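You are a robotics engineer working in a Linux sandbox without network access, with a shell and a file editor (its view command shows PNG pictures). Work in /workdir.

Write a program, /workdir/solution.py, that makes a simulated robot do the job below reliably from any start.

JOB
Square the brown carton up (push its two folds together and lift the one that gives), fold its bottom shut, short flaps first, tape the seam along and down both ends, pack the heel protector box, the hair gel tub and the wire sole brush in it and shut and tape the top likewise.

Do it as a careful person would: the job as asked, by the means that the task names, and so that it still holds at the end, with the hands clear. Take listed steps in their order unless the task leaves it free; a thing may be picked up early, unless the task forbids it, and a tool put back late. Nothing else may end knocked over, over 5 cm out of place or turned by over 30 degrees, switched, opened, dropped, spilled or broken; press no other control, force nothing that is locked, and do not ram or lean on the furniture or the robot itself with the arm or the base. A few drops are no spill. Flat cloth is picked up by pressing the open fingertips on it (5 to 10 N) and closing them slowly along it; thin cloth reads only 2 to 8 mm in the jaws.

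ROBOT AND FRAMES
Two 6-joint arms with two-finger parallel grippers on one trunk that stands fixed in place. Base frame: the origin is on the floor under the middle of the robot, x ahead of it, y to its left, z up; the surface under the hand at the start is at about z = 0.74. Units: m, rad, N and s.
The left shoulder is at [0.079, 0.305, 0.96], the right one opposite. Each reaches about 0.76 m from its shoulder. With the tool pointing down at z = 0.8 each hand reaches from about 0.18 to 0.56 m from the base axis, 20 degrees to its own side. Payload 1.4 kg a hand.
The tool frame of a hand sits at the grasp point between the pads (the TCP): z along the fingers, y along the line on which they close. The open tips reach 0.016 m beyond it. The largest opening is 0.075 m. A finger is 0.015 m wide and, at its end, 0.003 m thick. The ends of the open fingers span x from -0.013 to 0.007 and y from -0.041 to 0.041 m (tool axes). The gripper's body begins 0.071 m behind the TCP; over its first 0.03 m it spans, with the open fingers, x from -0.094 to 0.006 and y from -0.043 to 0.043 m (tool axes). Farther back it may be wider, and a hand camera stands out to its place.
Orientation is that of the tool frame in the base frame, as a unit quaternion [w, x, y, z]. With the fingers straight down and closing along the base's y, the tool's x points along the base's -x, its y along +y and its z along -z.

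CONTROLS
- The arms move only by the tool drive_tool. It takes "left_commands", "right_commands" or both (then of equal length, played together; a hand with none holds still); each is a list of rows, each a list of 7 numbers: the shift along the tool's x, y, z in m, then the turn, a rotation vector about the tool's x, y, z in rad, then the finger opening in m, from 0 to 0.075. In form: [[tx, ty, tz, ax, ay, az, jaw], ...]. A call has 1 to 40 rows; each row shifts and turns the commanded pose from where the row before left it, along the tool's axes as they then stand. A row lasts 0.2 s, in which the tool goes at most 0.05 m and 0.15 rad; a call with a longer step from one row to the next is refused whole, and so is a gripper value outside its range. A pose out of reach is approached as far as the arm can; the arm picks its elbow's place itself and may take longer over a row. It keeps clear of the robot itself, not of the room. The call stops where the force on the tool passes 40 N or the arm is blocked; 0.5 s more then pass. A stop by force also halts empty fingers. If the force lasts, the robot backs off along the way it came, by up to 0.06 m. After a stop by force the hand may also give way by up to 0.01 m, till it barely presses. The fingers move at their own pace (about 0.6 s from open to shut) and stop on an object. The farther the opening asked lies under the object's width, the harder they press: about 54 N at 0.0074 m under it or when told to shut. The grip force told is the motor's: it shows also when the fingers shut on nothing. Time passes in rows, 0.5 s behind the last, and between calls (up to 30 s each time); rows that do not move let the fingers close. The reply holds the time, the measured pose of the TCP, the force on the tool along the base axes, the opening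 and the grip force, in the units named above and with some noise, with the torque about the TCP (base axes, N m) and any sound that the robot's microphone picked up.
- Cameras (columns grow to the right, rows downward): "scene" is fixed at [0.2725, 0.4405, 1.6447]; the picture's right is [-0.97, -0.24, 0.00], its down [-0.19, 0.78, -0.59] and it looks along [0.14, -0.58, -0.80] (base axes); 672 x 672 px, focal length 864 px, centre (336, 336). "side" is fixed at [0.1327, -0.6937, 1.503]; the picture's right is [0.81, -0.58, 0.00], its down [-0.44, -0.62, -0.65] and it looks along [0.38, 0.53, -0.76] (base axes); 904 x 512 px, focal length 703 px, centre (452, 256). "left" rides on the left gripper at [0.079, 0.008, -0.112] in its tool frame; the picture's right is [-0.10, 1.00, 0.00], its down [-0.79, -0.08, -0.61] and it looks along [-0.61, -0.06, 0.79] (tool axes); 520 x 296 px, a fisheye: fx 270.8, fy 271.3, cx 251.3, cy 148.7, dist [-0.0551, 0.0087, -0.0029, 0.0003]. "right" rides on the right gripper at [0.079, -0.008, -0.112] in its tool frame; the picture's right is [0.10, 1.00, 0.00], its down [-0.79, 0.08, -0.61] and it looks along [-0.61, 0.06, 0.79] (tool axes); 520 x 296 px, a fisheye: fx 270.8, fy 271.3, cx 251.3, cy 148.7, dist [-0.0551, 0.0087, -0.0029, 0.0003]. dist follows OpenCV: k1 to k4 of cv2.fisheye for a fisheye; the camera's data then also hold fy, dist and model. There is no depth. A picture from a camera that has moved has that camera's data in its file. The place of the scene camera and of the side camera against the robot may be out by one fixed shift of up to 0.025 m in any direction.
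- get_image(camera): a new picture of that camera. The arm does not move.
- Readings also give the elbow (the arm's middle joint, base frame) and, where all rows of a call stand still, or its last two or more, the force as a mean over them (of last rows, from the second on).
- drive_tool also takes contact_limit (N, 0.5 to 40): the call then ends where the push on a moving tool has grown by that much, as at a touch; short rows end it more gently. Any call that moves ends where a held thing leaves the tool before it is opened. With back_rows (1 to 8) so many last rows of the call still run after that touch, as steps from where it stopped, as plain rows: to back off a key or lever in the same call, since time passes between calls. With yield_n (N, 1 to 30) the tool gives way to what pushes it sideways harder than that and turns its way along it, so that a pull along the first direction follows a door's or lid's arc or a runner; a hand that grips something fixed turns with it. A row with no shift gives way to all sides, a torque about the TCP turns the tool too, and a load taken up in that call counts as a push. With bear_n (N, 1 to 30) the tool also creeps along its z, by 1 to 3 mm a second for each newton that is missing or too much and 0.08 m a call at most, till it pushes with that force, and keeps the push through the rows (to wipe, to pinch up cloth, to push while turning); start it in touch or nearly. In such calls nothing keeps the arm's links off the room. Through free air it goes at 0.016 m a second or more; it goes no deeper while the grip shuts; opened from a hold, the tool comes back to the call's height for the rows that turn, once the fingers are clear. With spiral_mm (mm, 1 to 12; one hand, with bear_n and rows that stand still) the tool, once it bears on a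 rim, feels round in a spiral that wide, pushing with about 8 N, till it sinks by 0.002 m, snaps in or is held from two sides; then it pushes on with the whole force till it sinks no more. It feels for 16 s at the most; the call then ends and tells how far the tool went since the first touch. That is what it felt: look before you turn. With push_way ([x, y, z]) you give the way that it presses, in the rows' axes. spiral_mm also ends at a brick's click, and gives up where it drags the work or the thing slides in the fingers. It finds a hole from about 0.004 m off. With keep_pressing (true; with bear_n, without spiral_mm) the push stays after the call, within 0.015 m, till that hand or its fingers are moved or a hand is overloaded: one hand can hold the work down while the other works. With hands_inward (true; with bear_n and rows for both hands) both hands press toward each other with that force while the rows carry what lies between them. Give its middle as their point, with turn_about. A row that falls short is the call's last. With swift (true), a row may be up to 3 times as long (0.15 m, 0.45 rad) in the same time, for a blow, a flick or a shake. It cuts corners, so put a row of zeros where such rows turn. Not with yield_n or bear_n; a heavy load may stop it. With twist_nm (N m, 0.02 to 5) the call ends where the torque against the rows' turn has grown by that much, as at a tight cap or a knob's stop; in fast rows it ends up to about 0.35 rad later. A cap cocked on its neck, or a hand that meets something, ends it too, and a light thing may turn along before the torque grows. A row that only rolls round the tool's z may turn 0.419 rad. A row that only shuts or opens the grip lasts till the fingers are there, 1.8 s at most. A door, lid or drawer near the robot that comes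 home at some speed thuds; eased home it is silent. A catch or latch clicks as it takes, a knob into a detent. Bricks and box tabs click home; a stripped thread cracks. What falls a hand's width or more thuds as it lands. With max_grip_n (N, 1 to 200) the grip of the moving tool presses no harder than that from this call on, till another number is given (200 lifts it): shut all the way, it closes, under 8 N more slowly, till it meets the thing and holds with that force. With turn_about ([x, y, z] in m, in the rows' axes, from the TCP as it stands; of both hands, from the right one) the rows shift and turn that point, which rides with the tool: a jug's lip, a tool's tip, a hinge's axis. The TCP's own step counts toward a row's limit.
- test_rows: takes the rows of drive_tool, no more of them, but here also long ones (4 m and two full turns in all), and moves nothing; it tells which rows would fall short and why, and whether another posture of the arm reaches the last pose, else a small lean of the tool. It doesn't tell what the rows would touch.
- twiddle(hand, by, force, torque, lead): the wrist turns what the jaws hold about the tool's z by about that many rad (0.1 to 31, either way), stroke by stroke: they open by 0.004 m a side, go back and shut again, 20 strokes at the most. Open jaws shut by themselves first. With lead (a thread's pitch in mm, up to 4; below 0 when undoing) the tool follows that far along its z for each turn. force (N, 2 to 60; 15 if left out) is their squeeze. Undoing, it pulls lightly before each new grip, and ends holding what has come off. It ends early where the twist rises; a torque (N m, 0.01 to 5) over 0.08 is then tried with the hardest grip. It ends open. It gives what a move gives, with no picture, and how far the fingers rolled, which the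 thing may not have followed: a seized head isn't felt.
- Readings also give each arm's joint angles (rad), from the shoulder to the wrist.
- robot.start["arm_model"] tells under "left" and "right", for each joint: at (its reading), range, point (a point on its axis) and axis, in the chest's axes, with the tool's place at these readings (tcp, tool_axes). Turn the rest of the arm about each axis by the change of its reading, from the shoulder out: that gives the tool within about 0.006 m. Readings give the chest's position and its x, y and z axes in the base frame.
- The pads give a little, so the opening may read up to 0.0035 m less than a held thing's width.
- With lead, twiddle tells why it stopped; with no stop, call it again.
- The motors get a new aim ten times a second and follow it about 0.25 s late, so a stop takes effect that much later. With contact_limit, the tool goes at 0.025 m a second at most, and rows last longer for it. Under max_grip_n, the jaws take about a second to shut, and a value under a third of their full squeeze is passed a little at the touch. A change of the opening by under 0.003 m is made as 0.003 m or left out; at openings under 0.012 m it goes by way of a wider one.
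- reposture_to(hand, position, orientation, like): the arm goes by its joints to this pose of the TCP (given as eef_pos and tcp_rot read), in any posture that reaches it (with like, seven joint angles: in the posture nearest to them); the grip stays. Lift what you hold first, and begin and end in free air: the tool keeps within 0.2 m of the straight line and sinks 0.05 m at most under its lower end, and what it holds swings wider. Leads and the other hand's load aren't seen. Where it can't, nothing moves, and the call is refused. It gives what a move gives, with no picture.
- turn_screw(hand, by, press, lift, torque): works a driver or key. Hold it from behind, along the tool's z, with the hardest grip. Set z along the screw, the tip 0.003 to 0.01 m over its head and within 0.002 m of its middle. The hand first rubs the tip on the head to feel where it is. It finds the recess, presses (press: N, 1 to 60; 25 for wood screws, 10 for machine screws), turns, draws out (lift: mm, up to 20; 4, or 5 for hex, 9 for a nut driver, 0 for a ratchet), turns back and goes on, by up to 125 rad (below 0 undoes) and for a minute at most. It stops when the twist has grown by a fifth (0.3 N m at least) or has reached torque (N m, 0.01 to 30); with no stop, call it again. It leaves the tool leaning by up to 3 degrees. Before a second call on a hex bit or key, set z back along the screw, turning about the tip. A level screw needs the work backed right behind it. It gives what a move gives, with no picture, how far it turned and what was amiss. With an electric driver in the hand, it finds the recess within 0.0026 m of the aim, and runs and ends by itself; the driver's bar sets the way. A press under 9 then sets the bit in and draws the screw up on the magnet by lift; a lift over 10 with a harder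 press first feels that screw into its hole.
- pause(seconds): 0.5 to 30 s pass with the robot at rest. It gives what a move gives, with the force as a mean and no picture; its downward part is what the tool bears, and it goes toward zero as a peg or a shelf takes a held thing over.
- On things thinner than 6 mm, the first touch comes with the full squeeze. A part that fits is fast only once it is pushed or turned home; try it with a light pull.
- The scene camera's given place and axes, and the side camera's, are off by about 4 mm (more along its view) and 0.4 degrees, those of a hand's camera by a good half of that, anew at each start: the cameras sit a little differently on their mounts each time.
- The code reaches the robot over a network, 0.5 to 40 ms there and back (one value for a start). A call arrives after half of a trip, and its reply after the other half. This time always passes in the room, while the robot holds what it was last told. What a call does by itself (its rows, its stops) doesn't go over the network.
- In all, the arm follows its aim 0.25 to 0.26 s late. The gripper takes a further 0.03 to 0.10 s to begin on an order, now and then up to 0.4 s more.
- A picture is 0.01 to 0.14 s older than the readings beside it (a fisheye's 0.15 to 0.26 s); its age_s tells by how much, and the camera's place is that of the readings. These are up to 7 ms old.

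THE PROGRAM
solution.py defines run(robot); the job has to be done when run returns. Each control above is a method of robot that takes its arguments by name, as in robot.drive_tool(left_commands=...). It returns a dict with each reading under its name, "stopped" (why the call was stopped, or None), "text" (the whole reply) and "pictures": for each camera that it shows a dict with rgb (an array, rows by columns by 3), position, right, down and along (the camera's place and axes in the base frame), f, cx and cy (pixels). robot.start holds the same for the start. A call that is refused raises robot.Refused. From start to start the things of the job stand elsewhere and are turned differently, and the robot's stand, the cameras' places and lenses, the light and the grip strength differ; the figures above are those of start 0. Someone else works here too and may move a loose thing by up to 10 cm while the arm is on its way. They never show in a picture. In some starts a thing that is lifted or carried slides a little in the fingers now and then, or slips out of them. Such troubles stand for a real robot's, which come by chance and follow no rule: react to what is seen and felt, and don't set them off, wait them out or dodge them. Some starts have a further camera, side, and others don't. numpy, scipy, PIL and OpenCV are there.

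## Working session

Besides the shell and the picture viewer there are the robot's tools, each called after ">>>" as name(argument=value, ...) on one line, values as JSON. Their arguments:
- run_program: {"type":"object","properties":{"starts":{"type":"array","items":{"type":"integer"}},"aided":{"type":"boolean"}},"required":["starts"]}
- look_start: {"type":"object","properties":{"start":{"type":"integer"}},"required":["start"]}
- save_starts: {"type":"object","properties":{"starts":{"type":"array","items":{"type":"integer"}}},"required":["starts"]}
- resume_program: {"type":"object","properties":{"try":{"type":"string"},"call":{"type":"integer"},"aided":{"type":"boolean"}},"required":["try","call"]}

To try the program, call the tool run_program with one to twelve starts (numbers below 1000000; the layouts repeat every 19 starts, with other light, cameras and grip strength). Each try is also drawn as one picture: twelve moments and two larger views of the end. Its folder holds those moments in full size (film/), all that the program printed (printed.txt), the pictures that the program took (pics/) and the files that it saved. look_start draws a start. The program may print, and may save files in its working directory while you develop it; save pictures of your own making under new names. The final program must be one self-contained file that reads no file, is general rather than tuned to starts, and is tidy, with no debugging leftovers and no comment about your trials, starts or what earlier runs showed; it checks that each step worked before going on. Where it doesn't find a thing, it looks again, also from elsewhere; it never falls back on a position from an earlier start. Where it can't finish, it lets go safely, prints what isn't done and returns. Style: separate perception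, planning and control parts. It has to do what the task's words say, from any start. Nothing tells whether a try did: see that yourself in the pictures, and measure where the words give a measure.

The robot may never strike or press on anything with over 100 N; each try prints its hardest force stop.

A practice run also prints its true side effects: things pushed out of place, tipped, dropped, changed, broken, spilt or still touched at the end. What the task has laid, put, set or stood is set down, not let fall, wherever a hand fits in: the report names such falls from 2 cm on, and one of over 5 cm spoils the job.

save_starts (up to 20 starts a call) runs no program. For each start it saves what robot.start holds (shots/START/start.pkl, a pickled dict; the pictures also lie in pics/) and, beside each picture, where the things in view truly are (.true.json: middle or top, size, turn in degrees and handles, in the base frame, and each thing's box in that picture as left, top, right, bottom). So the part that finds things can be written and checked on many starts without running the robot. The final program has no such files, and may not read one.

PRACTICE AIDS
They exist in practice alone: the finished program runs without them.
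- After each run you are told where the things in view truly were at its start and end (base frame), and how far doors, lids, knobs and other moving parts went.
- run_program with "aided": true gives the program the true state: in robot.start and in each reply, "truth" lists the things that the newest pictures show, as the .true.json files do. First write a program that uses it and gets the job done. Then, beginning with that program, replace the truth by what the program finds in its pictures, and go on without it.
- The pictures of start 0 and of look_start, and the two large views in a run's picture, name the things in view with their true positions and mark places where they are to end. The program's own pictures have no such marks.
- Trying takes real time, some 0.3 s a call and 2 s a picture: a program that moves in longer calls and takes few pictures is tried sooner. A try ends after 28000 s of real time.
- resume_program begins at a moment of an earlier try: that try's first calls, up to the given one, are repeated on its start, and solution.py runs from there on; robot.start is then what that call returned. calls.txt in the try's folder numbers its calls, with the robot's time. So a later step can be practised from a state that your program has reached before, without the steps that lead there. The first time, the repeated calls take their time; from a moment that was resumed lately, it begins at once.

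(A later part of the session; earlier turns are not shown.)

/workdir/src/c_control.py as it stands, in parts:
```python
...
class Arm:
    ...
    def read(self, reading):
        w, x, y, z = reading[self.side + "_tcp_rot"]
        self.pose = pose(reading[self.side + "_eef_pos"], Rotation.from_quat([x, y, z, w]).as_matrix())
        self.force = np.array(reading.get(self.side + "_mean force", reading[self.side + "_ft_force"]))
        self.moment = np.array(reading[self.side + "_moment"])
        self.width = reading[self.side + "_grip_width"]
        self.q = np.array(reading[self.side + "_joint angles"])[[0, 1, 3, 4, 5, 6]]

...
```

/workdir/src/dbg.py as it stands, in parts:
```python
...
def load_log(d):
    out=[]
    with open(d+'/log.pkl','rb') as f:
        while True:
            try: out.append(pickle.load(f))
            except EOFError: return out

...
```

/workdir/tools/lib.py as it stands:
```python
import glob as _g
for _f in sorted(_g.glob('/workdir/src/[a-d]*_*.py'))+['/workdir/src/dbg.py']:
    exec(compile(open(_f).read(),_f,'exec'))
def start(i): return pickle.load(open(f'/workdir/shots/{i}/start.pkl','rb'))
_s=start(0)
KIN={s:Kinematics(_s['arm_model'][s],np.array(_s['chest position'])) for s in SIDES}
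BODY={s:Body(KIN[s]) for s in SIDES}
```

```bash
cd /workdir; cat src/c_control.py src/d_steps.py src/dbg.py
```

```text
# =============================================================================
# Control
# =============================================================================

ROW_TIME, MAX_ROWS = 0.2, 40
SIDES = ("left", "right")
STIFFNESS = vec(80, 80, 80, 10, 10, 10)  # N m per rad, from the shoulder to the wrist
LEVERS = vec(0.5, 0.5, 0.35, 0.25, 0.19, 0.06)  # about how far the fingertips are from each joint's axis
FINGERTIP = vec(0, 0, 0.016)
NO_FORCE = np.zeros(3)


class Trouble(Exception):
    """A step that did not work."""


class Arm:
    """One arm: its model, its last reading, the pose aimed at and the pose that it was told for that."""

    def __init__(self, side, reading, model):
        self.side = side
        self.kin = Kinematics(model[side], np.array(reading["chest position"]))
        self.body = Body(self.kin)
        self.read(reading)
        self.aim, self.told = self.pose.copy(), self.pose.copy()
        self.push, self.point = NO_FORCE, FINGERTIP  # the force that this point of the tool is to exert
        self.weight, self.weight_at = 0.0, vec(0, 0, 0)  # what the hand carries
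        self.cargo = np.zeros((0, 4))
        self.trim = np.zeros(6)  # what is added to the joints against friction and unforeseen loads
        self.jaw = OPEN if self.width > OPEN - 0.003 else self.width

    def read(self, reading):
        w, x, y, z = reading[self.side + "_tcp_rot"]
        self.pose = pose(reading[self.side + "_eef_pos"], Rotation.from_quat([x, y, z, w]).as_matrix())
        self.force = np.array(reading.get(self.side + "_mean force", reading[self.side + "_ft_force"]))
        self.moment = np.array(reading[self.side + "_moment"])
        self.width = reading[self.side + "_grip_width"]
        self.q = np.array(reading[self.side + "_joint angles"])[[0, 1, 3, 4, 5, 6]]

    @property
    def lag(self):
        """From where the working point is to where it is aimed, leaving out the way in which it pushes."""
        lag = apply(self.aim, self.point) - apply(self.pose, self.point)
        return lag - self.push * (self.push @ lag) / max(self.push @ self.push, 1e-9)

    def give(self, T, push):
        """The posture at a pose, and how far its soft joints give way under the load and the push."""
        q = self.kin.joints(T)
        torque = sum((force[..., None, :] @ self.kin.jacobian(q, apply(T, point))[..., :3, :])[..., 0, :]
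                     for point, force in ((self.point, push), (self.weight_at, Z * self.weight)))
        return q, torque / STIFFNESS

    def loaded(self, T, push):
        """The pose to tell so that the soft arm stands at T while it bears its load and pushes."""
        q, give = self.give(T, push)
        return self.kin.forward(q + give + self.trim) @ inverse(self.kin.forward(q)) @ T

    def retrim(self, most):
        """Make up for what the arm trails behind its aim, with about so many newtons at most."""
        limit = most * LEVERS / STIFFNESS
        wanted = shifted(self.aim, apply(self.pose, self.point) + self.lag - apply(self.aim, self.point))
        self.trim = np.clip(self.trim + 0.8 * (self.kin.joints(wanted) - self.kin.joints(self.pose)), -limit, limit)

    def margin(self, T, push=NO_FORCE):
        """How far (rad) the arm stays from its limits at a pose, and at the pose that it is told for that."""
        q, give = self.give(T, push)
        return np.minimum(self.kin.margin(T), self.kin.slack(q + give))

    def held(self, jaw=None):
        """The balls that ride on the tool: its cargo, then the hand."""
        return np.vstack([self.cargo, self.body.hand(max(self.jaw, self.width) if jaw is None else jaw)])

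    def balls(self, T=None, jaw=None):
        """The room that the arm takes from the other one."""
        return guarded(self.body.balls(self.kin.joints(self.aim if T is None else T), self.held(jaw)))


class Rig:
    """The robot, driven by tool poses in the base frame. A stage is a pose, or a pose and a push."""

    def __init__(self, robot, model=None):
        self.robot = robot
        self.left, self.right = self.arms = [Arm(s, robot.start, model or robot.start["arm_model"]) for s in SIDES]
        self.reply = robot.start

    def note(self, reply):
        self.reply = reply
        for arm in self.arms:
            arm.read(reply)
        return reply

    def follow(self, paths, jaws=None, speed=0.15, spin=0.6, **options):
        """Lead the arms through their lists of stages, in step. Returns why it stopped early, or None."""
        jaws = jaws or {}
        arms = [a for a in self.arms if a in paths or a in jaws]
        steps = {a: [(a.aim, a.push, a.told)] for a in arms}
        for i in range(max([len(p) for p in paths.values()] + [1])):
            goals = {}
            for a in arms:
                stage = paths[a][min(i, len(paths[a]) - 1)] if a in paths else (a.aim, a.push)
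                aim, push = stage if isinstance(stage, tuple) else (stage, NO_FORCE)
                goals[a] = (aim, push, a.loaded(aim, push) if a in paths else a.told)
            gaps = [gap(steps[a][-1][2], goals[a][2]) for a in arms]
            count = max(1, *(math.ceil(max(d / speed, r / spin) / ROW_TIME - 1e-6) for d, r in gaps))
            for a in arms:
                start, goal = steps[a][-1], goals[a]
                steps[a] += [(blend(start[0], goal[0], s), (1 - s) * start[1] + s * goal[1], blend(start[2], goal[2], s))
                             for s in np.arange(1, count + 1) / count]
        for a in arms:
            a.jaw = float(np.clip(jaws.get(a, a.jaw), SHUT, OPEN))
        for first in range(0, len(steps[arms[0]]) - 1, MAX_ROWS):
            parts = {a: steps[a][first:first + MAX_ROWS + 1] for a in arms}
            rows = {a.side + "_commands": [self._row(A[2], B[2], a.jaw) for A, B in zip(p, p[1:])]
                    for a, p in parts.items()}
            reply = self.note(self.robot.drive_tool(**rows, **options))
            stopped = reply["stopped"] or ("out of reach" if "out of reach" in reply["text"] else None)
            for a in arms:
                a.aim, a.push, a.told = (a.pose.copy(), NO_FORCE, a.pose.copy()) if stopped else parts[a][-1]
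                a.trim = a.trim * (not stopped)
            if stopped:
                return stopped
        return None

    @staticmethod
    def _row(A, B, jaw):
        step = inverse(A) @ B
        return [float(v) for v in (*step[:3, 3], *rotvec(step[:3, :3]), jaw)]

    def move(self, arm, *path, jaw=None, **options):
        return self.follow({arm: list(path)}, {} if jaw is None else {arm: jaw}, **options)

    def other(self, arm):
        return self.right if arm is self.left else self.left

    def travel(self, arm, goal, blocks, jaw=None, speed=0.24):
        """Take an arm through free air to a pose, round the blocks and the other arm."""
        arm.trim = np.zeros(6)
        held = arm.held(None if jaw is None else max(jaw, arm.width))
        route = find_route(arm.body, held, Obstacles(blocks, self.other(arm).balls()),
                           arm.kin.joints(arm.aim), arm.kin.joints(goal))
        if route is None:
            raise Trouble("the %s arm has no free way" % arm.side)
        path = []
        for a, b in zip(route, route[1:]):
            count = max(1, math.ceil(np.abs(b - a).max() / 0.02))
            path += [arm.kin.forward(a + (b - a) * k / count) for k in range(1, count + 1)]
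        rows = [arm.aim]
        for T, ahead in zip(path, path[1:]):
            far, turn = gap(rows[-1], ahead)
            if max(far / speed, turn / 0.7) > 0.9 * ROW_TIME:
                rows.append(T)
        return self.move(arm, *rows[1:], goal, jaw=jaw, speed=speed, spin=0.7)

    def reposture(self, arm, goal):
        """Go to a pose by the joints; this also ties the robot's commanded pose to the one on record."""
        told = arm.loaded(goal, NO_FORCE)
        x, y, z, w = Rotation.from_matrix(told[:3, :3]).as_quat()
        self.note(self.robot.reposture_to(hand=arm.side, position=told[:3, 3].tolist(), orientation=[w, x, y, z]))
        arm.aim, arm.push, arm.told = goal, NO_FORCE, told

    def creep(self, paths, most=10.0, jaws=None, near=0.005, tries=3, speed=0.06, **options):
        """Lead the arms through their stages, catching up at each, so that they keep to the way against resistance."""
        for i in range(max(len(p) for p in paths.values())):
            for _ in range(tries):
                stopped = self.follow({a: [p[min(i, len(p) - 1)]] for a, p in paths.items()},
                                      {a: j[i] for a, j in (jaws or {}).items()}, speed=speed, **options)
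                if stopped:
                    return stopped
                for a in paths:
                    a.retrim(most)
                if all(np.linalg.norm(a.lag) < near for a in paths):
                    break
        return None

    def settle(self, arm, rounds=2):
        """Take out what the soft arm trails behind its aim in free air."""
        for _ in range(rounds):
            if max(np.multiply(gap(arm.pose, arm.aim), (1, 0.1))) < 0.002:
                break
            arm.retrim(8.0)
            self.move(arm, arm.aim)

    def grip(self, arm, jaw, **options):
        return self.follow({}, {arm: jaw}, **options)

    def rest(self, seconds=0.5):
        self.note(self.robot.pause(seconds=seconds))


# =============================================================================
# The job, step by step
# =============================================================================

PARKS = {"left": pose((0.26, 0.44, 1.0), hand(0.5)), "right": pose((0.24, -0.55, 1.0), hand(-0.9))}
SQUARING_YAW, TIPPING_YAW, TAPING_YAW = np.array([-100, -108, -56]) * DEG


def part(paths, first, last=None):
    return {arm: path[first:last] for arm, path in paths.items()}


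class Job:
    def __init__(self, rig, eye):
        self.rig, self.eye = rig, eye
        self.left, self.right = rig.arms

    @property
    def carton(self):
        return self.eye.carton

    def solids(self):
        return [TABLE_TOP, *self.eye.blocks(), *self.carton.panels().values()]

    def park(self, *arms):
        for arm in arms or self.rig.arms:
            self.rig.travel(arm, PARKS[arm.side], self.solids())

    def approach(self, paths, *jaws):
        """Bring the hands to the first stages of their paths."""
        for (arm, path), jaw in zip(paths.items(), jaws):
            self.rig.travel(arm, path[0][0], self.solids(), jaw)
        for arm in paths:
            self.rig.settle(arm)

    # ----- the carton as a whole

    def carry(self, goals):
        """Take the carton by a flap to the first of these places that a hand can reach."""
        rig, blocks = self.rig, self.eye.blocks()
        plans = ((arm, goal, plan_carry(arm, self.carton, goal.frame, blocks, rig.other(arm).balls()))
                 for goal in goals for arm in rig.arms)
        arm, goal, path = next((plan for plan in plans if plan[2]), (None, None, None))
        if path is None:
            raise Trouble("no hand can carry the carton on")
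        DBG('carry', arm.side, cs(goal), arm.note)
        self.approach({arm: path}, PINCH_JAW)
        rig.move(arm, path[1], speed=0.06)
        SHOW('in')
        rig.grip(arm, SHUT)
        SHOW('pinch')
        rig.move(arm, path[2], speed=0.08, spin=0.4)
        SHOW('lift')
        rig.move(arm, *path[3:-2], speed=0.1, spin=0.5)
        rig.settle(arm)
        SHOW('turned')
        rig.move(arm, path[-2], speed=0.05)
        SHOW('down')
        rig.grip(arm, PINCH_JAW)
        rig.move(arm, path[-1], speed=0.08)
        self.eye.look(goal)
        SHOW('free')

    # ----- the flaps

    def fold_flaps(self):
        left, right, rig, blocks = self.left, self.right, self.rig, self.eye.blocks()
        paths = plan_short_flaps(left, right, self.carton, blocks)
        self.approach(paths, OPEN, SHUT)
        for i in range(1, 7):
            rig.follow(part(paths, i, i + 1), speed=0.06)
            SHOW('short')
        rig.move(left, paths[left][-1], speed=0.08)
        self.eye.look(self.carton.folded(SHORTS_IN))
        SHOW('hold'); MARK()
        roll = plan_roll(left, self.carton, blocks, right.balls())
        self.approach({left: roll}, 0.03)
        rig.move(left, roll[1], speed=0.06)
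        rig.grip(left, SHUT)
        SHOW('pinch')
        rig.move(left, *roll[2:5], speed=0.06, spin=0.4)
        SHOW('roll')
        rig.move(right, paths[right][-1], speed=0.06)
        SHOW('R off')
        rig.move(right, shifted(right.aim, Z * 0.04 + self.carton.frame[:3, 0] * 0.04))
        rig.move(left, *roll[5:8], speed=0.06, spin=0.4)
        self.eye.look(self.carton.folded({NEAR: 80 * DEG}))
        SHOW('rolled'); MARK()
        far = plan_far_flap(right, self.carton, blocks, left.balls())
        self.approach({right: far}, SHUT)
        for i in range(1, 9):
            rig.creep({right: far[i:i + 1]}, most=14)
            SHOW('far')
        right.trim = np.zeros(6)
        rig.move(right, *far[9:], speed=0.06)
        rig.move(left, *roll[8:10], speed=0.06, spin=0.4)
        rig.grip(left, 0.016)
        rig.move(left, roll[10], speed=0.06)
        self.eye.look(self.carton.folded({NEAR: 48 * DEG, FAR: 52 * DEG}))
        SHOW('let go'); MARK()

    def clamp(self):
        path = plan_clamp(self.left, self.carton, self.eye.blocks())
        self.approach({self.left: path}, OPEN)
        for stage, (_, jaw) in zip(path[1:], CLAMPING[1:]):
            self.rig.creep({self.left: [stage]}, most=22, jaws={self.left: [jaw]}, near=0.004)
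            SHOW('clamp')


# ---- development helpers
import pickle, sys, os, json
np.set_printoptions(precision=4, suppress=True, linewidth=200)
MEM={}
import io
class _P(pickle.Pickler):
    def persistent_id(s,o): return o.__name__ if isinstance(o,type) and globals().get(o.__name__) is o and o.__module__==__name__ else None
    def reducer_override(s,o):
        if type(o).__module__==__name__ and not isinstance(o,type) and hasattr(o,'__dict__') and not callable(o): return (object.__new__,(type(o),),o.__dict__)
        return NotImplemented
class _U(pickle.Unpickler):
    def persistent_load(s,n): return globals()[n]
def pdump(o,f):
    with open(f,'wb') as h: _P(h).dump(o)
def pload(f):
    with open(f,'rb') as h: return _U(h).load()
def _key(r):
    return '/workdir/states/'+'_'.join(str(v) for v in [r['time_s'],*r['left_eef_pos'],*r['right_eef_pos']])+'.pkl'
def mark(rig,tag=''):
    """remember the bookkeeping so that a try can be resumed here"""
    rig.rest(); MEM['n']=rig.robot.n
    pdump(dict(arms=[{k:v for k,v in a.__dict__.items() if k not in ('kin','body','pose','force','moment','width','q')} for a in rig.arms],mem=MEM),_key(rig.reply))
    print('MARK',tag,'t',rig.reply['time_s'],'call',rig.robot.n)
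class Counter:
    def __init__(s,r): s._r=r; s.n=0; s.start=r.start; s.Refused=r.Refused
    def __getattr__(s,k):
        f=getattr(s._r,k)
        def g(**kw):
            s.n+=1
            return f(**kw)
        return g
def get_rig(robot):
    robot=Counter(robot)
    rig=Rig(robot, robot.start.get('arm_model') or pickle.load(open('/workdir/shots/0/start.pkl','rb'))['arm_model'])
    r=robot.start; now=np.array([r['time_s'],*r['left_eef_pos'],*r['right_eef_pos']])
    cand=sorted((np.linalg.norm((np.array(f[:-4].split('_'),float)-now)*([0.002]+[1]*6)),-os.path.getmtime('/workdir/states/'+f),f) for f in os.listdir('/workdir/states'))
    if r['time_s']>0: print('resume at',now,'nearest',cand[0][0])
    if r['time_s']>0 and cand[0][0]<0.03:
        d=pload('/workdir/states/'+cand[0][2])
        if 'arms' in d:
            for a,v in zip(rig.arms,d['arms']): a.__dict__.update(v)
        else:
            for a,t,j in zip(rig.arms,d['told'],d['jaw']): a.told=t; a.aim=t; a.jaw=j
        MEM.update(d['mem']); robot.n=MEM.get('n',0)
    return rig
def tip_pose(p,R):
    return pose(np.array(p)-0.016*R[:,2],R)
def flat_frame(th):
    c=th['brown carton']
    return pose([c['centre'][0],c['centre'][1],0.74],rot(Z*c['yaw']*DEG))
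def things(reply):
    t=reply.get('truth')
    if t is None: return {}
    if isinstance(t,dict): t=t.get('things',t)
    return {x['name']:x for x in t}
def tr(rig, names=None):
    th=things(rig.reply)
    out=[]
    c=th.get('brown carton')
    w=th.get('brown carton left wall') or th.get('brown carton right wall')
    if w and w['now']>60: out.append(box_str(th))
    elif c: out.append(f"C{c['centre']} y{c['yaw']:.0f} t{c['tilt']}".replace(', ',' '))
    g=lambda n: f"{th['brown carton '+n]['now']:.0f}" if 'brown carton '+n in th else '?'
    if th:
        out.append('W '+g('left wall')+' '+g('right wall'))
        for e in ('bottom','top'): out.append(e[0]+' '+' '.join(g(f'{s} {e} flap') for s in ('left','right','front','back')))
    for n in names or []:
        if n in th: out.append(f"{n.split()[-1]} {th[n]['centre']} y{th[n]['yaw']} t{th[n].get('tilt')}".replace(', ',' '))
    return '|'.join(out)
def I(v,k=1): return '('+' '.join(f'{x*k:.0f}' for x in v)+')'
def st(rig, tag, arms=None, names=None):
    s=f"[{tag}] "
    for a in (rig.arms if arms is None else arms):
        d=a.pose[:3,3]-a.aim[:3,3]
        s+=f"{a.side[0].upper()}{I(a.pose[:3,3],1000)} lag{I(d,1000)} F{I(a.force)} "
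    extra=''
    print(s+tr(rig,names), ('STOP '+str(rig.reply['stopped'])[:80]) if rig.reply.get('stopped') else '', extra or '')
_n=[0]
def snap(rig, tag, *cams):
    for c in cams:
        r=rig.robot.get_image(camera=c)
        if 'truth' in r: rig.reply=dict(rig.reply, truth=r['truth'])
        p=r['pictures'][c]
        _n[0]+=1
        cv2.imwrite(f"s{_n[0]:03d}_{tag}_{c}.png", p['rgb'][:,:,::-1])
        pickle.dump(dict(pic=p, truth=things(r), q={a.side:a.q for a in rig.arms}, pose={a.side:a.pose for a in rig.arms}), open(f"s{_n[0]:03d}_{tag}_{c}.pkl",'wb'))

LOG=[]
_follow=Rig.follow
def _logged(self,*a,**k):
    for arm,p in a[0].items():
        m=min(arm.kin.margin(arm.loaded(*(s if isinstance(s,tuple) else (s,NO_FORCE)))) for s in p)
        if m<0.01: print('!!MARGIN',arm.side,round(m,3))
    r=_follow(self,*a,**k)
    extra=[l for l in self.reply['text'].split('\n') if not l.startswith(('time_s','left_','right_','chest','left joints allow','right joints allow')) and 'stops so far' not in l]
    if extra: print('  <'+' | '.join(extra)[:200].replace('heard: ','')+'>',end='')
    LOG.append(dict(t=self.reply['time_s'],stop=r,truth=things(self.reply),**{x.side:dict(told=x.told.copy(),aim=x.aim.copy(),text=self.reply['text'],pose=x.pose.copy(),q=x.q.copy(),F=x.force.copy(),M=x.moment.copy(),w=x.width) for x in self.arms}))
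    with open('log.pkl','ab') as f: pickle.dump(LOG[-1],f)
    return r
Rig.follow=_logged
def load_log(d):
    out=[]
    with open(d+'/log.pkl','rb') as f:
        while True:
            try: out.append(pickle.load(f))
            except EOFError: return out

def true_carton(th):
    NAMES={0:'right',1:'front',2:'left',3:'back'}
    g=lambda n: th.get('brown carton'+n)
    w=g(' left wall') or g(' right wall')
    ang=w['now'] if w else 180-g(' back wall')['now'] if g(' back wall') else 90
    c=Carton(np.eye(4),(ang-90)*DEG); A=[];B=[]
    for s,n in NAMES.items():
        t=g('' if n=='front' else f' {n} wall')
        if t: A.append(apply(c.wall(s),[0,0.0018,0])); B.append(t['centre'])
        for e,en in ((-1,'bottom'),(1,'top')):
            t=g(f' {n} {en} flap')
            if t: A.append(c.flap(s,e)[:3,3]); B.append(t['pivot']); c.flaps[e][s]=t['now']*DEG
    A=np.array(A);B=np.array(B)
    if len(A)<3: return None
    R=Rotation.align_vectors(B-B.mean(0),A-A.mean(0))[0].as_matrix()
    c.frame=pose(B.mean(0)-R@A.mean(0),R)
    return c
def box_str(th):
    c=true_carton(th)
    return '?' if c is None else f"box{I(c.frame[:3,3],1000)} yaw{yaw_of(c.frame)/DEG:.0f} up{I(c.frame[:3,2],100)}"
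def true_blocks(th, carton=True, skip=()):
    out=[]
    for n,t in th.items():
        if 'size' in t and 'centre' in t and not n.startswith('brown') and n not in skip:
            out.append(Block(pose(t['centre'],rot(Z*t['yaw']*DEG)),t['size']))
    if carton and true_carton(th): out+=list(true_carton(th).panels().values())
    return out
def see(rig,cams=('scene','side')):
    """merge what the fixed cameras truly show into MEM['th']"""
    th={k:v for k,v in MEM.get('th',{}).items() if not k.startswith('brown')}
    for c in cams:
        try: th.update(things(rig.robot.get_image(camera=c)))
        except rig.robot.Refused: pass
    MEM['th']=th; rig.reply=dict(rig.reply,truth=list(th.values()))
    return th
def why(arm,stages,jaw,k=3):
    """which stage, ball and block bind the best reachable candidates"""
    m=np.min([arm.margin(s.poses,s.push) for s in stages],0); ok=np.flatnonzero(m>0.05)
    if not len(ok): print('no reach; best',m.max(),[round(float(arm.margin(s.poses,s.push).max()),2) for s in stages]); return
    B=[arm.body.balls(arm.kin.joints(s.poses[ok]),arm.held(jaw)) for s in stages]
    room=np.array([s.space.room(b) for s,b in zip(stages,B)])
    for j in np.argsort(-room.min(0))[:k]:
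        i=room[:,j].argmin(); d=stages[i].space.distances(B[i][j]); w=np.unravel_index(d.argmin(),d.shape)
        print(' z',I(stages[i].poses[ok[j]][:3,2],100),'x',I(stages[i].poses[ok[j]][:3,0],100),'rooms',I(room[:,j],1000),'ball,block',int(w[0]),int(w[1]),I([d.min()],1000))

def named_like(c,R):
    z180=lambda c: Carton(c.frame@pose(R=rot(Z*math.pi)),c.skew,{e:np.roll(c.flaps[e],2) for e in (-1,1)})
    return max((c,c.flipped(),z180(c),z180(c.flipped())),key=lambda k:np.trace(k.frame[:3,:3].T@R))
def true_sheet(th):
    F=flat_frame(th); return Carton.lying(F[0,3],F[1,3],yaw_of(F),88*DEG)
def cs(c): return f"c{I(c.frame[:3,3],1000)} yaw{yaw_of(c.frame)/DEG:.0f} z{I(c.frame[:3,2],100)} sk{c.skew/DEG:.0f} +{I(c.flaps[1]/DEG)} -{I(c.flaps[-1]/DEG)}"

class TrueEye:
    """stands in for perception while the steps are developed"""
    def __init__(s,rig):
        s.rig=rig; s.carton=None; s.th={}
        if 'eye' in MEM: s.__dict__.update(MEM['eye'])
        else: s.th.update(things(rig.robot.start))
    def save(s): MEM['eye']={k:v for k,v in s.__dict__.items() if k!='rig'}
    def look(s,expected=None,cams=('scene','side')):
        th={}
        for c in cams:
            try: th.update(things(s.rig.robot.get_image(camera=c)))
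            except s.rig.robot.Refused: pass
        old=expected or s.carton; CTX.pop('R',None); s.th={k:v for k,v in s.th.items() if not k.startswith('brown')}; s.th.update(th)
        c=true_carton(th)
        if c is not None:
            if old is None: old=true_sheet(th)
            s.carton=named_like(c,old.frame[:3,:3])
        s.save(); return s.carton
    def blocks(s,skip=()): return true_blocks(s.th,False,skip)

CTX={}
def DBG(*a): print(*a)
def MARK(): mark(CTX['rig'])
def SHOW(tag,cams=('scene',)):
    rig=CTX['rig']; th={}
    for c in cams: th.update(things(rig.robot.get_image(camera=c)))
    c=true_carton(th); old=CTX['eye'].carton
    if c is not None and old is not None: c=named_like(c,CTX.get('R',old.frame[:3,:3])); CTX['R']=c.frame[:3,:3]
    print(f'[{tag}]',cs(c) if c else '?',*[a.side[0].upper()+I(apply(a.pose,a.point)-apply(a.aim,a.point),1000)+I(a.force) for a in rig.arms])
def get_job(robot):
    rig=get_rig(robot); eye=TrueEye(rig); CTX.update(rig=rig,eye=eye); return Job(rig,eye)
```

```bash
cd /workdir; for f in exp/j1.py exp/j2.py exp/f3.py exp/f2.py exp/s1.py exp/gun.py exp/h1.py exp/t3.py; do echo "#### $f"; cat $f; done
```

```text
#### exp/j1.py
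def run(robot):
    j=get_job(robot); c=j.eye.look(); j.park(j.right)
    j.carry([c.standing(0.40,-0.22,a*DEG) for a in (-56,-62,-70)]); MARK()
    j.fold_flaps(); j.park(j.right); j.clamp(); MARK()
#### exp/j2.py
def run(robot):
    j=get_job(robot); c=j.eye.look(); rig=j.rig; L,R=rig.arms
    p=plan_short_flaps(L,R,c,j.eye.blocks()); j.approach(p,OPEN,SHUT); rig.follow(part(p,1,2),speed=0.06)
    for s in np.linspace(0.15,1.05,7):
        rig.follow({a:[blend(q[1][0],q[2][0],s)] for a,q in p.items()},speed=0.06); SHOW('s')
    SHOW('again'); rig.rest(4); SHOW('later')
#### exp/f3.py
def run(robot):
    rig=get_rig(robot); L,R=rig.arms
    th=see(rig); c=true_carton(th); B=true_blocks(th)
    def lean_axes(c,side,lean,pitch=0.25):
        u=c.frame[:3,0]; fwd=np.cross(Z,u); n=u*(1 if side==0 else -1)
        return axes(unit(-Z-n*math.tan(lean)+fwd*pitch),-u)
    sides={L:2,R:0}
    def corner(side,skew,out=0,F=0):
        cc=Carton(c.frame,skew*DEG); W=cc.wall(side)
        ends=[apply(W,[s*0.048,0.0036+0.003+out,-0.025]) for s in (1,-1)]
        ref=Carton(c.frame,-0.3); k=int(np.argmax([np.linalg.norm(apply(ref.wall(side),[s*0.048,0,0])-c.frame[:3,3]) for s in (1,-1)]))
        return (tip_pose(ends[k],lean_axes(c,side,30*DEG)),-W[:3,1]*F)
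    s0=c.skew/DEG
    for a in (R,L): rig.travel(a,corner(sides[a],s0,0.025)[0],B,jaw=SHUT)
    rig.follow({a:[corner(sides[a],s0)] for a in (L,R)},speed=0.06); st(rig,'touch')
    rig.follow({a:[corner(sides[a],s,0,3) for s in (0,15)] for a in (L,R)},speed=0.04); st(rig,'squared')
    rig.follow({a:[corner(sides[a],-4,0.02)] for a in (L,R)},speed=0.05); th=see(rig); st(rig,'free'); c=true_carton(th); B=true_blocks(th)
    def at(side,a,F=0,out=0.0):
        k=np.clip((a-60)/70,0,1)
        Fl=c.flap(side,-1,a*DEG); near=-np.cross(Z,c.frame[:3,0])
        return (tip_pose(apply(Fl,[0,0.0036+0.003+out,0.052-0.008*k])+near*0.01,lean_axes(c,side,(20-10*k)*DEG,0.3)),-Fl[:3,1]*F)
    for a in (R,L): rig.travel(a,at(sides[a],0,out=0.02)[0],B,jaw=SHUT)
    mark(rig)
    for g in (30,60,90,120,140):
        rig.follow({a:[at(sides[a],x,min(6,2+x/10)) for x in (g-20,g-10,g)] for a in (L,R)},speed=0.06); st(rig,f'f{g}')
    print('apart',apart(L.balls(L.pose),R.balls(R.pose)))
    rig.follow({a:[at(sides[a],x) for x in np.arange(140,40,-15)]+[shifted(at(sides[a],50)[0],Z*0.03)] for a in (L,R)},speed=0.1)
    th=see(rig); st(rig,'seen',[])
    mark(rig); snap(rig,'short','side')
#### exp/f2.py
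def run(robot):
    rig=get_rig(robot); L,R=rig.arms
    th=see(rig); c=true_carton(th); B=true_blocks(th)
    def at(side,a,arm,F=0,out=0.0):
        k=np.clip((a-60)/70,0,1)
        Fl=c.flap(side,-1,a*DEG); n=c.wall(side)[:3,1]; lean=(20-10*k)*DEG
        near=unit(np.cross(Z,c.frame[:3,0]))*-1
        z=unit(-Z*math.cos(lean)-n*math.sin(lean)-near*0.2)
        Rm=axes(z,-c.frame[:3,0])
        return (tip_pose(apply(Fl,[0,0.0036+0.003+out,0.052-0.008*k])+near*0.015,Rm),-Fl[:3,1]*F)
    sides={L:2,R:0}
    for a in (R,L): rig.travel(a,at(sides[a],0,a,out=0.02)[0],B,jaw=SHUT)
    for g in (45,90,120,140):
        rig.follow({a:[at(sides[a],x,a,5 if (a is R or x>60) else 0) for x in (g-20,g-10,g)] for a in (L,R)},speed=0.06); st(rig,f'f{g}')
    print('apart',apart(L.balls(L.pose),R.balls(R.pose)))
    rig.follow({a:[at(sides[a],x,a) for x in np.arange(140,20,-15)]+[shifted(at(sides[a],30,a)[0],Z*0.04)] for a in (L,R)},speed=0.1); st(rig,'free',[])
    th=see(rig); c=true_carton(th); B=true_blocks(th); st(rig,'seen',[])
    mark(rig)
    u=c.frame[:3,0]; fwd=np.cross(Z,u)
    def lg(side,a,arm,F=0,out=0.0):
        s=1 if arm is L else -1
        Fl=c.flap(side,-1,a*DEG)
        z=unit(-Z+u*s*math.tan(22*DEG)+fwd*0.25)
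        return (tip_pose(apply(Fl,[0,0.0036+0.008*math.cos(a*DEG)+out,0.05])-u*s*0.03,axes(z,-u)),-Fl[:3,1]*F)
    sides={L:3,R:1}
    for a in (R,L): rig.travel(a,lg(sides[a],0,a,out=0.025)[0],B,jaw=SHUT)
    rig.follow({a:[lg(sides[a],0,a)] for a in (L,R)},speed=0.06)
    for g in (30,60,90):
        rig.follow({a:[lg(sides[a],x,a,min(8,3+x/8)) for x in (g-20,g-10,g)] for a in (L,R)},speed=0.06); st(rig,f'l{g}')
    print('apart',apart(L.balls(L.pose),R.balls(R.pose)))
    snap(rig,'long','side','scene')
    rig.follow({a:[lg(sides[a],x,a) for x in np.arange(90,0,-15)]+[shifted(lg(sides[a],15,a)[0],Z*0.04)] for a in (L,R)},speed=0.1); see(rig); st(rig,'free',[])
    mark(rig)
#### exp/s1.py
def go(rig,eye,paths,jaw):
    for a,p in paths.items(): rig.travel(a,p[0][0],[TABLE_TOP]+eye.blocks()+list(eye.carton.panels().values()),jaw=jaw)
    for a in paths: rig.settle(a)
def cut(paths,i,j=None): return {a:p[i:j] for a,p in paths.items()}
def run(robot):
    rig=get_rig(robot); L,R=rig.arms; eye=TrueEye(rig); c=eye.look(); print(cs(c))
    p=plan_squeeze(L,R,c,eye.blocks(),0.005,33*DEG); print(L.note,R.note); rig.follow({},{L:SHUT,R:0.005}); go(rig,eye,p,None)
    def show(tag):
        c=eye.look(('scene',)); print(tag,f'open {90-c.skew/DEG:.0f} tilt {c.frame[2,0]/DEG:.0f} AB {np.linalg.norm(apply(L.pose,TIP)-apply(R.pose,TIP))*1000:.0f} L',I(apply(L.pose,TIP)-apply(L.aim,TIP),1000),I(L.force),'R',I(apply(R.pose,TIP)-apply(R.aim,TIP),1000),I(R.force),I(c.foot[:2],1000),round(c.foot[2]/DEG))
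    for i in range(1,15): rig.follow(cut(p,i,i+1),speed=0.06); show(i)
    if eye.carton.skew>60*DEG: return
    mark(rig)
    rig.move(R,p[R][15]); rig.move(L,(L.aim,NO_FORCE),shifted(p[L][0][0],-c.frame[:3,0]*0.06+Z*0.03),speed=0.1); show('L off')
    for s in p[R][16:]: rig.move(R,s,speed=0.06); show('o')
    rig.move(R,shifted(R.aim,Z*0.04+c.frame[:3,0]*0.02)); rig.rest(3); show('end'); mark(rig)
#### exp/gun.py
ROLLER=vec(0.1415,-0.0505,0); RR=0.012
GUN_BALLS=np.array([(x,-0.0177,0,0.015) for x in (-0.145,-0.12,-0.095,-0.07)]+[(0.034+0.032*math.cos(a),0.008+0.032*math.sin(a),0,0.031) for a in np.arange(8)*math.pi/4]+[(0.1,-0.035,0,0.028),(0.135,-0.045,0,0.026),(-0.02,-0.01,-0.01,0.022)])
def gun_frame(th):
    g=th['red tape gun']
    return pose(g['centre'],rot(Z*g['yaw']*DEG))
def gun_at(p,t,tilt):
    G=rot(np.cross(Z,t)*tilt)@np.column_stack([-Z,-t,np.cross(Z,t)])
    return pose(p-G@ROLLER,G)
def fetch_gun(rig):
    L,R=rig.arms; th=see(rig); G=gun_frame(th); B=true_blocks(th)
    nat=pose([-0.062,-0.0177,0.0],hand()); rev=pose([-0.045,-0.0177,-0.002],hand(math.pi)); up=lambda T,h: shifted(T,Z*h)
    rig.travel(R,up(G@nat,0.09),B,jaw=OPEN); rig.settle(R); rig.move(R,G@nat); rig.settle(R); rig.grip(R,SHUT)
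    G2=pose([0.47,-0.54,0.769],rot(Z*62*DEG)); R.weight=3.6; R.weight_at=apply(inverse(nat),[0.015,0,0])
    rig.move(R,up(G@nat,0.03),up(G2@nat,0.03),G2@nat); R.weight=0; rig.move(R,G2@nat); rig.grip(R,OPEN); rig.move(R,up(R.aim,0.09))
    th=see(rig); G2=gun_frame(th); B=true_blocks(th)
    rig.travel(R,up(G2@rev,0.09),B); rig.settle(R); rig.move(R,G2@rev); rig.settle(R); rig.grip(R,SHUT)
    hold=MEM['hold']=inverse(R.pose)@gun_frame(see(rig)); R.aim=R.pose.copy()
    R.weight=3.6; R.weight_at=apply(hold,[0.015,0,0]); R.point=apply(hold,ROLLER); R.cargo=placed(hold,GUN_BALLS)
    rig.move(R,up(R.aim,0.06)); print('hold',I(hold[:3,3],1000),R.width)
def roller(rig,c):
    R=rig.right; return I(apply(inverse(c.frame),apply(R.pose,R.point))-vec(0.1036,0,0.0518),1000)
def plan_steady(L,c,blocks,balls,push=13):
    spots=np.array([(x,y,0.0518) for x in (0.0,0.03,0.06) for y in (0,0.03)]); T=np.tile(TURNS[::2],(len(spots),1,1)); P=np.repeat(apply(c.frame,spots),len(TURNS[::2]),0)
    sp=Obstacles(blocks,balls,list(c.panels().values()))
    return choose(L,[Stage(touching(P+Z*h,Z,T),sp,-Z*f) for h,f in ((0.03,0),(0,push))],0.0,1.5*(1+T[:,2,2]))
#### exp/h1.py
def run(robot):
    rig=get_rig(robot); L,R=rig.arms
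    hold=MEM['hold']
    th=see(rig); c=true_carton(th).upright(); B=true_blocks(th,False,skip=['red tape gun']); u=c.frame[:3,0]; A=B+list(c.panels().values())
    at=lambda x,z,tilt: gun_at(apply(c.frame,[x,0,z]),-u,tilt*DEG)@inverse(hold)
    E=0.1036+RR; H=0.0518+RR
    def go(x,z,a,f,tries=2):
        rig.creep({R:[(at(x,z,a),f)]},most=10,tries=tries,speed=0.05); print(roller(rig,c),I(R.force@c.frame[:3,:3]),end=' ')
    go(-0.1,H,58,-Z*5); go(-0.115,H-0.002,60,-Z*1); go(-E-0.01,0.04,62,NO_FORCE)
    p=plan_steady(L,c,B,np.vstack([R.balls(at(-E,z,a)) for z,a in ((0.04,62),(0,62),(0,48))])); print(L.note)
    rig.travel(L,p[0][0],A,jaw=SHUT); rig.settle(L); rig.creep({L:[p[1][0],p[1]]},tries=2); st(rig,'held',[L]); mark(rig)
    for z in (0.038,0.02,0.005): go(-E,z,62,u*5)
    snap(rig,'down','scene','side'); mark(rig)
    for a in (50,42,34,26,18):
        if a==34:
            go(-E,0.005,50,NO_FORCE,1); L.trim*=0; rig.move(L,p[0][0]); rig.travel(L,pose([0.3,0.42,0.98],hand(0.3)),A)
        print('\n',a,end=''); go(-E+0.002*(a<40),0.005,a,u*4*(a>40),1)
        if 'snap' in rig.reply['text']: break
    rig.move(R,at(-E-0.04,0.02,a),speed=0.05); L.trim*=0; rig.move(L,shifted(L.pose,Z*0.03)); rig.travel(L,pose([0.4,0.3,1.0],hand(-1.2,0.6)),A); see(rig); st(rig,'off',[]); snap(rig,'cut','scene','side','left'); mark(rig)
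#### exp/t3.py
def run(robot):
    rig=get_rig(robot); L,R=rig.arms
    MEM['th']=things(pickle.load(open('/workdir/runs/011_start15/s003_e_scene.pkl','rb'))|{'truth':None}) ; th=see(rig); c=true_carton(th); print(box_str(th),c.skew/DEG, list(th))
    for a in (L,R): rig.reposture(a,shifted(a.pose,Z*0.05))
    B=true_blocks(th)
    # left fingertip holds the lower wall's flap down; right fingertip shears the sleeve by its upper corners
    u=c.frame[:3,0]
    p=apply(c.wall(3),[0,0.0036,0]); Rr=hand(0,10*DEG)
    rig.travel(R,tip_pose(p+Z*0.03,Rr),B,jaw=SHUT)
    rig.move(R,tip_pose(p,Rr),(tip_pose(p,Rr),-Z*7),speed=0.05); st(rig,'on',[R]); mark(rig)
    def at(a): return tip_pose(p+0.13*(u*(math.cos(a*DEG)-math.cos(86.4*DEG))+Z*(math.sin(a*DEG)-1)),Rr)
    now=86.4
    for a in (75,60,100,115):
        rig.move(R,*[(at(x),-Z*5) for x in np.linspace(now,a,5)],speed=0.04); st(rig,f'to{a}',[R])
        rig.move(R,shifted(at(a),Z*0.03),speed=0.03); rig.rest(1); st(rig,'  free',[R])
        cc=true_carton(things(rig.reply)); now=90+cc.skew/DEG
        p=apply(cc.wall(3),[0,0.0036,0])-(at(now)[:3,3]-at(86.4)[:3,3])
        rig.move(R,shifted(at(now),Z*0.02),at(now),speed=0.08)
```

```bash
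cd /workdir; cat runs/051_start0/printed.txt | head -30; cat exp/f4.py exp/g1.py; sed -n 1,40p exp/close.py; python3 - <<'E'
exec(open('/workdir/tools/lib.py').read())
lg=load_log('runs/051_start0')
import pickle
for l in lg[-1:]:
    for n,t in l['truth'].items():
        if n.startswith('brown'): print(n,{k:v for k,v in t.items() if k not in('name','box')})
E
```

```text
resume at [88.      0.4269 -0.1425  0.9872  0.2397 -0.5483  0.9977] nearest 0.0015620499351813898
[s] c(402 -225 854) yaw-54 z(0 0 100) sk9 +(1 1 0 0) -(-0 0 1 1) L(-1 2 -3)(-2 2 -0) R(2 -1 -4)(5 -2 2)
[s] c(398 -228 854) yaw-50 z(0 0 100) sk9 +(1 1 0 0) -(-0 0 1 1) L(-3 2 -5)(-2 6 0) R(3 -2 -4)(8 -2 2)
[s] c(395 -231 854) yaw-47 z(0 0 100) sk9 +(2 1 1 0) -(-0 0 1 1) L(-2 3 -7)(-0 0 2) R(5 -2 -4)(2 -2 -1)
[s] c(395 -231 854) yaw-47 z(0 0 100) sk9 +(3 1 1 0) -(-0 0 1 1) L(-2 5 -9)(-4 7 -1) R(7 -4 -4)(2 -2 -0)
[s] c(390 -235 854) yaw-42 z(0 0 100) sk14 +(4 1 1 0) -(-0 0 1 1) L(-2 5 -9)(-2 3 1) R(9 -4 -4)(2 -3 0)
[s] c(386 -239 854) yaw-38 z(0 0 100) sk18 +(4 1 1 0) -(-0 0 1 1) L(-3 5 -9)(-2 2 0) R(9 -5 -3)(8 -3 2)
[s] c(377 -244 854) yaw-32 z(0 0 100) sk23 +(4 1 1 0) -(-0 0 1 1) L(-2 5 -9)(-1 1 0) R(9 -4 -3)(2 -1 1)
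[again] c(377 -244 854) yaw-32 z(0 0 100) sk23 +(4 1 1 0) -(-0 0 1 1) L(-2 5 -9)(-1 1 0) R(9 -4 -3)(2 -1 1)
[later] c(377 -244 854) yaw-32 z(0 0 100) sk24 +(4 1 1 0) -(-0 0 1 1) L(-2 4 -9)(-1 2 0) R(8 -4 -3)(2 -2 0)
def run(robot):
    rig=get_rig(robot); L,R=rig.arms
    th=see(rig); c=true_carton(th); B=true_blocks(th)
    u=c.frame[:3,0]; fwd=np.cross(Z,u)
    def lg(side,a,arm,F=0,out=0.0):
        s=1 if arm is L else -1
        Fl=c.flap(side,-1,a*DEG)
        z=unit(-Z+u*s*math.tan(25*DEG)+fwd*0.3)
        return (tip_pose(apply(Fl,[0,0.0036+0.008*math.cos(a*DEG)+out,0.05])-u*s*0.02,axes(z,-u)),-Fl[:3,1]*F)
    sides={L:3,R:1}
    for a in (R,L): rig.travel(a,lg(sides[a],0,a,out=0.025)[0],B,jaw=SHUT)
    rig.follow({a:[lg(sides[a],0,a)] for a in (L,R)},speed=0.06)
    for g in (30,60,90):
        rig.follow({a:[lg(sides[a],x,a,min(8,3+x/8)) for x in (g-20,g-10,g)] for a in (L,R)},speed=0.06); st(rig,f'l{g}')
    print('apart',apart(L.balls(L.pose),R.balls(R.pose)))
    snap(rig,'long','side','scene')
    rig.follow({a:[lg(sides[a],x,a) for x in np.arange(90,20,-15)]+[shifted(lg(sides[a],30,a)[0],Z*0.03)] for a in (L,R)},speed=0.1); see(rig); st(rig,'free',[])
    mark(rig)
def gun_frame(th):
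    g=th['red tape gun']
    return pose(g['centre'],rot(Z*g['yaw']*DEG))
def run(robot):
    rig=get_rig(robot); L,R=rig.arms
    C=flat_frame(things(robot.start)); MEM['C']=C
    G=pose([0.48,-0.496,0.769],rot(Z*6*DEG))
    nat=pose([-0.062,-0.0177,0.0],hand()); rev=pose([-0.045,-0.0177,-0.002],hand(math.pi))
    up=lambda T,h: shifted(T,Z*h)
    rig.glide(R,up(G@nat,0.1)); rig.move(R,G@nat); rig.settle(R,G@nat); snap(rig,'nat','right')
    rig.grip(R,SHUT); st(rig,'grip',[R],['red tape gun']); print(R.width)
    G2=pose([0.47,-0.54,0.769],rot(Z*62*DEG))
    rig.move(R,up(G@nat,0.04)); rig.rest(); st(rig,'lift',[R],['red tape gun']); print(R.force,R.moment)
    rig.move(R,up(G2@nat,0.04),G2@nat); rig.grip(R,OPEN); st(rig,'put',[R],['red tape gun'])
    G2=gun_frame(things(rig.reply)); print(R.kin.margin(G2@rev))
    rig.move(R,up(R.told,0.08)); rig.glide(R,up(G2@rev,0.08)); rig.move(R,G2@rev); rig.settle(R,G2@rev); snap(rig,'rev','right')
    rig.grip(R,SHUT); st(rig,'grip',[R],['red tape gun']); print(R.width)
    MEM['hold']=inverse(R.pose)@gun_frame(things(rig.reply))
    rig.move(R,up(R.told,0.12)); rig.rest(); st(rig,'lift',[R],['red tape gun']); print(R.force,R.moment)
    T=pose([0.47,-0.17,1.0],axes(X,Y)); print(T[:3,:3], R.kin.joints(T))
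    rig.move(R,shifted(R.told,vec(-0.05,0,0.08)))
    rig.glide(R,T); rig.rest(); st(rig,'hang',[R],['red tape gun']); print(R.force,R.moment,R.width)
    mark(rig)
    snap(rig,'hang','scene','right','side')
RIGHT,FAR,LEFT,NEAR=range(4)
def space(carton, blocks, touched=(), balls=None, also=()):
    p=carton.panels()
    return Obstacles(list(blocks)+[b for k,b in p.items() if k not in touched], balls, [p[k] for k in touched]+list(also))
def plan_fold(arm, carton, blocks, side, angles, along=0.0, radius=0.05, force=lambda a:0.0, balls=None, state=None, jaw=0.0, turns=TURNS, cost=0.0, least=0.0):
    stages=[]
    for i,a in enumerate([angles[0]]+list(angles)):
        c=(state(a) if state else carton).folded({side:a}); F=c.flap(side,1); n=F[:3,1]
        x=along*np.sign(F[:3,0]@(c.frame[:3,0] if side%2 else c.frame[:3,1]))
        p=apply(F,[x,Carton.CARD+(0.02 if i==0 else 0),radius])
        stages.append(Stage(touching(p,n,turns,jaw),space(c,blocks,[(side,1),(side,0)]+[(k,1) for k in range(4) if c.flaps[1][k]>80*DEG and a>70*DEG and k!=side],None if balls is None else balls[min(i,len(balls)-1)],[c.folded({side:max(c.flaps[1][side]*0,a-25*DEG)}).panels()[side,1]]),-n*force(a)*(i>0)))
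        into=-turns[:,:,2]@n; cost=cost+np.where(into<-0.3,np.inf,2*np.maximum(0,0.25-into)/len(angles))
    return choose(arm,stages,jaw,cost,least)
def balls_of(arm,path,jaw=0.0): return [arm.balls(T,jaw) for T,_ in path]
def plan_hold(R,c,blocks,balls=None):
    u,f=c.frame[:3,0],c.frame[:3,1]
    c1=c.folded({LEFT:93*DEG,RIGHT:93*DEG}); turns=turns_about(u); off=np.repeat([-0.02,-0.01,0,0.01],len(turns)); turns=np.tile(turns,(4,1,1))
    top=apply(c.frame,[0,0,Carton.HINGE[0]+Carton.CARD])+np.outer(off,f)
    c2=c1.folded({NEAR:45*DEG}); T=[(0,1),(2,1)]
    def space(cc,blocks,T): return Obstacles(blocks+[b for k,b in cc.panels().items() if k not in T],balls)
    stg=[Stage(touching(top+Z*h,Z,turns,OPEN),space(cc,blocks,T),-Z*p) for h,cc,p in ((0.04,c1,0),(-0.006,c1,1),(-0.006,c2,1))]
    out=choose(R,stg,OPEN,0.5*(1+turns[:,2,2])); print('hold',R.note,end=' ')
    if out is None: why(R,stg,OPEN,1)
    return out
def plan_long(L,R,c,blocks,hold):
    c1=c.folded({LEFT:93*DEG,RIGHT:93*DEG}); rb=balls_of(R,hold,OPEN)
    near=plan_fold(L,c1,blocks,NEAR,np.array([0,15,30,45,60,75,90])*DEG,along=-0.04,force=lambda a:3+2*a,balls=[rb[2]]*5+[None]); print('near',L.note,end=' ')
    c3=c1.folded({NEAR:90*DEG})
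    far=plan_fold(R,c3,blocks,FAR,np.array([0,15,30,45,60,75,90])*DEG,along=0.03,force=lambda a:3+2*a,balls=balls_of(L,near)[-1:]); print('far',R.note)
    return near,far
def plan_seam(L,c,blocks,x=-0.055,jaw=0.05,push=16):
    c=c.folded(dict.fromkeys(range(4),90*DEG)); f=c.frame[:3,1]
    turns=np.concatenate([turns_about(rot(Z*a*DEG)@f) for a in range(-40,41,10)])
    top=apply(c.frame,[x,0,Carton.HINGE[1]+Carton.CARD])
    stg=[Stage(touching(top,Z,turns,jaw),space(c,blocks,[(k,1) for k in range(4)]),-Z*push)]
    return choose(L,stg,jaw,1-np.abs(turns[:,:,1]@f)+2*np.abs(turns[:,:,2]@c.frame[:3,0]-0.65))
def plan_crease(arm,c,blocks,side,depth=0.03):
    W=c.wall(side); n=W[:3,1]; f=c.frame[:3,1]
    turns=turns_about(n); off=np.repeat([-0.04,-0.03,-0.02,-0.01,0,0.01],len(turns)); turns=np.tile(turns,(6,1,1))
    cc=c.folded({side:120*DEG}); sp=Obstacles(blocks+[b for k,b in cc.panels().items() if k not in ((side,1),(side,0))])
brown carton {'centre': [0.323, -0.282, 0.854], 'size': [0.2, 0.096, 0.004], 'yaw': -32.0, 'tilt': 90, 'foot_top_z': [0.806, 0.902]}
brown carton inside {'top': [0.358, -0.226, 0.896], 'size': [0.188, 0.118], 'yaw': -32.0}
brown carton right bottom flap {'centre': [0.462, -0.296, 0.931], 'handles': [[0.444, -0.307, 0.956]], 'moves': 'turns', 'axis': [-0.82, -0.57, 0.0], 'pivot': [0.463, -0.298, 0.898], 'now': 4.0, 'shut_open': [90.0, 0.0]}
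brown carton left bottom flap {'centre': [0.292, -0.19, 0.931], 'handles': [[0.309, -0.178, 0.956]], 'moves': 'turns', 'axis': [0.82, 0.57, 0.0], 'pivot': [0.291, -0.189, 0.898], 'now': 1.4, 'shut_open': [90.0, 0.0]}
brown carton back bottom flap {'centre': [0.431, -0.206, 0.935], 'handles': [[0.458, -0.223, 0.96]], 'moves': 'turns', 'axis': [0.85, -0.53, 0.0], 'pivot': [0.432, -0.205, 0.902], 'now': 1.0, 'shut_open': [90.0, 0.0]}
brown carton left wall {'centre': [0.291, -0.189, 0.854], 'moves': 'turns', 'axis': [0.0, 0.0, 1.0], 'pivot': [0.346, -0.153, 0.854], 'now': 66.7, 'shut_open': [90.0, 0.0]}
brown carton right wall {'centre': [0.463, -0.298, 0.854], 'moves': 'turns', 'axis': [0.0, 0.0, 1.0], 'pivot': [0.408, -0.334, 0.854], 'now': 66.7, 'shut_open': [90.0, 0.0]}
brown carton front bottom flap {'centre': [0.323, -0.282, 0.935], 'handles': [[0.295, -0.265, 0.96]], 'moves': 'turns', 'axis': [-0.85, 0.53, 0.0], 'pivot': [0.323, -0.282, 0.902], 'now': 0.0, 'shut_open': [90.0, 0.0]}
brown carton back wall {'centre': [0.432, -0.205, 0.854], 'moves': 'turns', 'axis': [0.0, 0.0, 1.0], 'pivot': [0.515, -0.26, 0.854], 'now': 113.3, 'shut_open': [90.0, 0.0]}
brown carton left top flap {'centre': [0.292, -0.19, 0.777], 'handles': [[0.292, -0.19, 0.752]], 'moves': 'turns', 'axis': [-0.82, -0.57, 0.0], 'pivot': [0.291, -0.189, 0.81], 'now': 1.2, 'shut_open': [90.0, 0.0]}
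brown carton right top flap {'centre': [0.463, -0.298, 0.777], 'handles': [[0.463, -0.298, 0.752]], 'moves': 'turns', 'axis': [0.82, 0.57, 0.0], 'pivot': [0.463, -0.298, 0.81], 'now': -0.0, 'shut_open': [90.0, 0.0]}
brown carton back top flap {'centre': [0.431, -0.205, 0.773], 'handles': [[0.431, -0.205, 0.748]], 'moves': 'turns', 'axis': [-0.85, 0.53, 0.0], 'pivot': [0.432, -0.205, 0.806], 'now': 0.1, 'shut_open': [90.0, 0.0]}
brown carton front top flap {'centre': [0.323, -0.282, 0.773], 'handles': [[0.323, -0.281, 0.748]], 'moves': 'turns', 'axis': [0.85, -0.53, 0.0], 'pivot': [0.323, -0.282, 0.806], 'now': 1.1, 'shut_open': [90.0, 0.0]}
```

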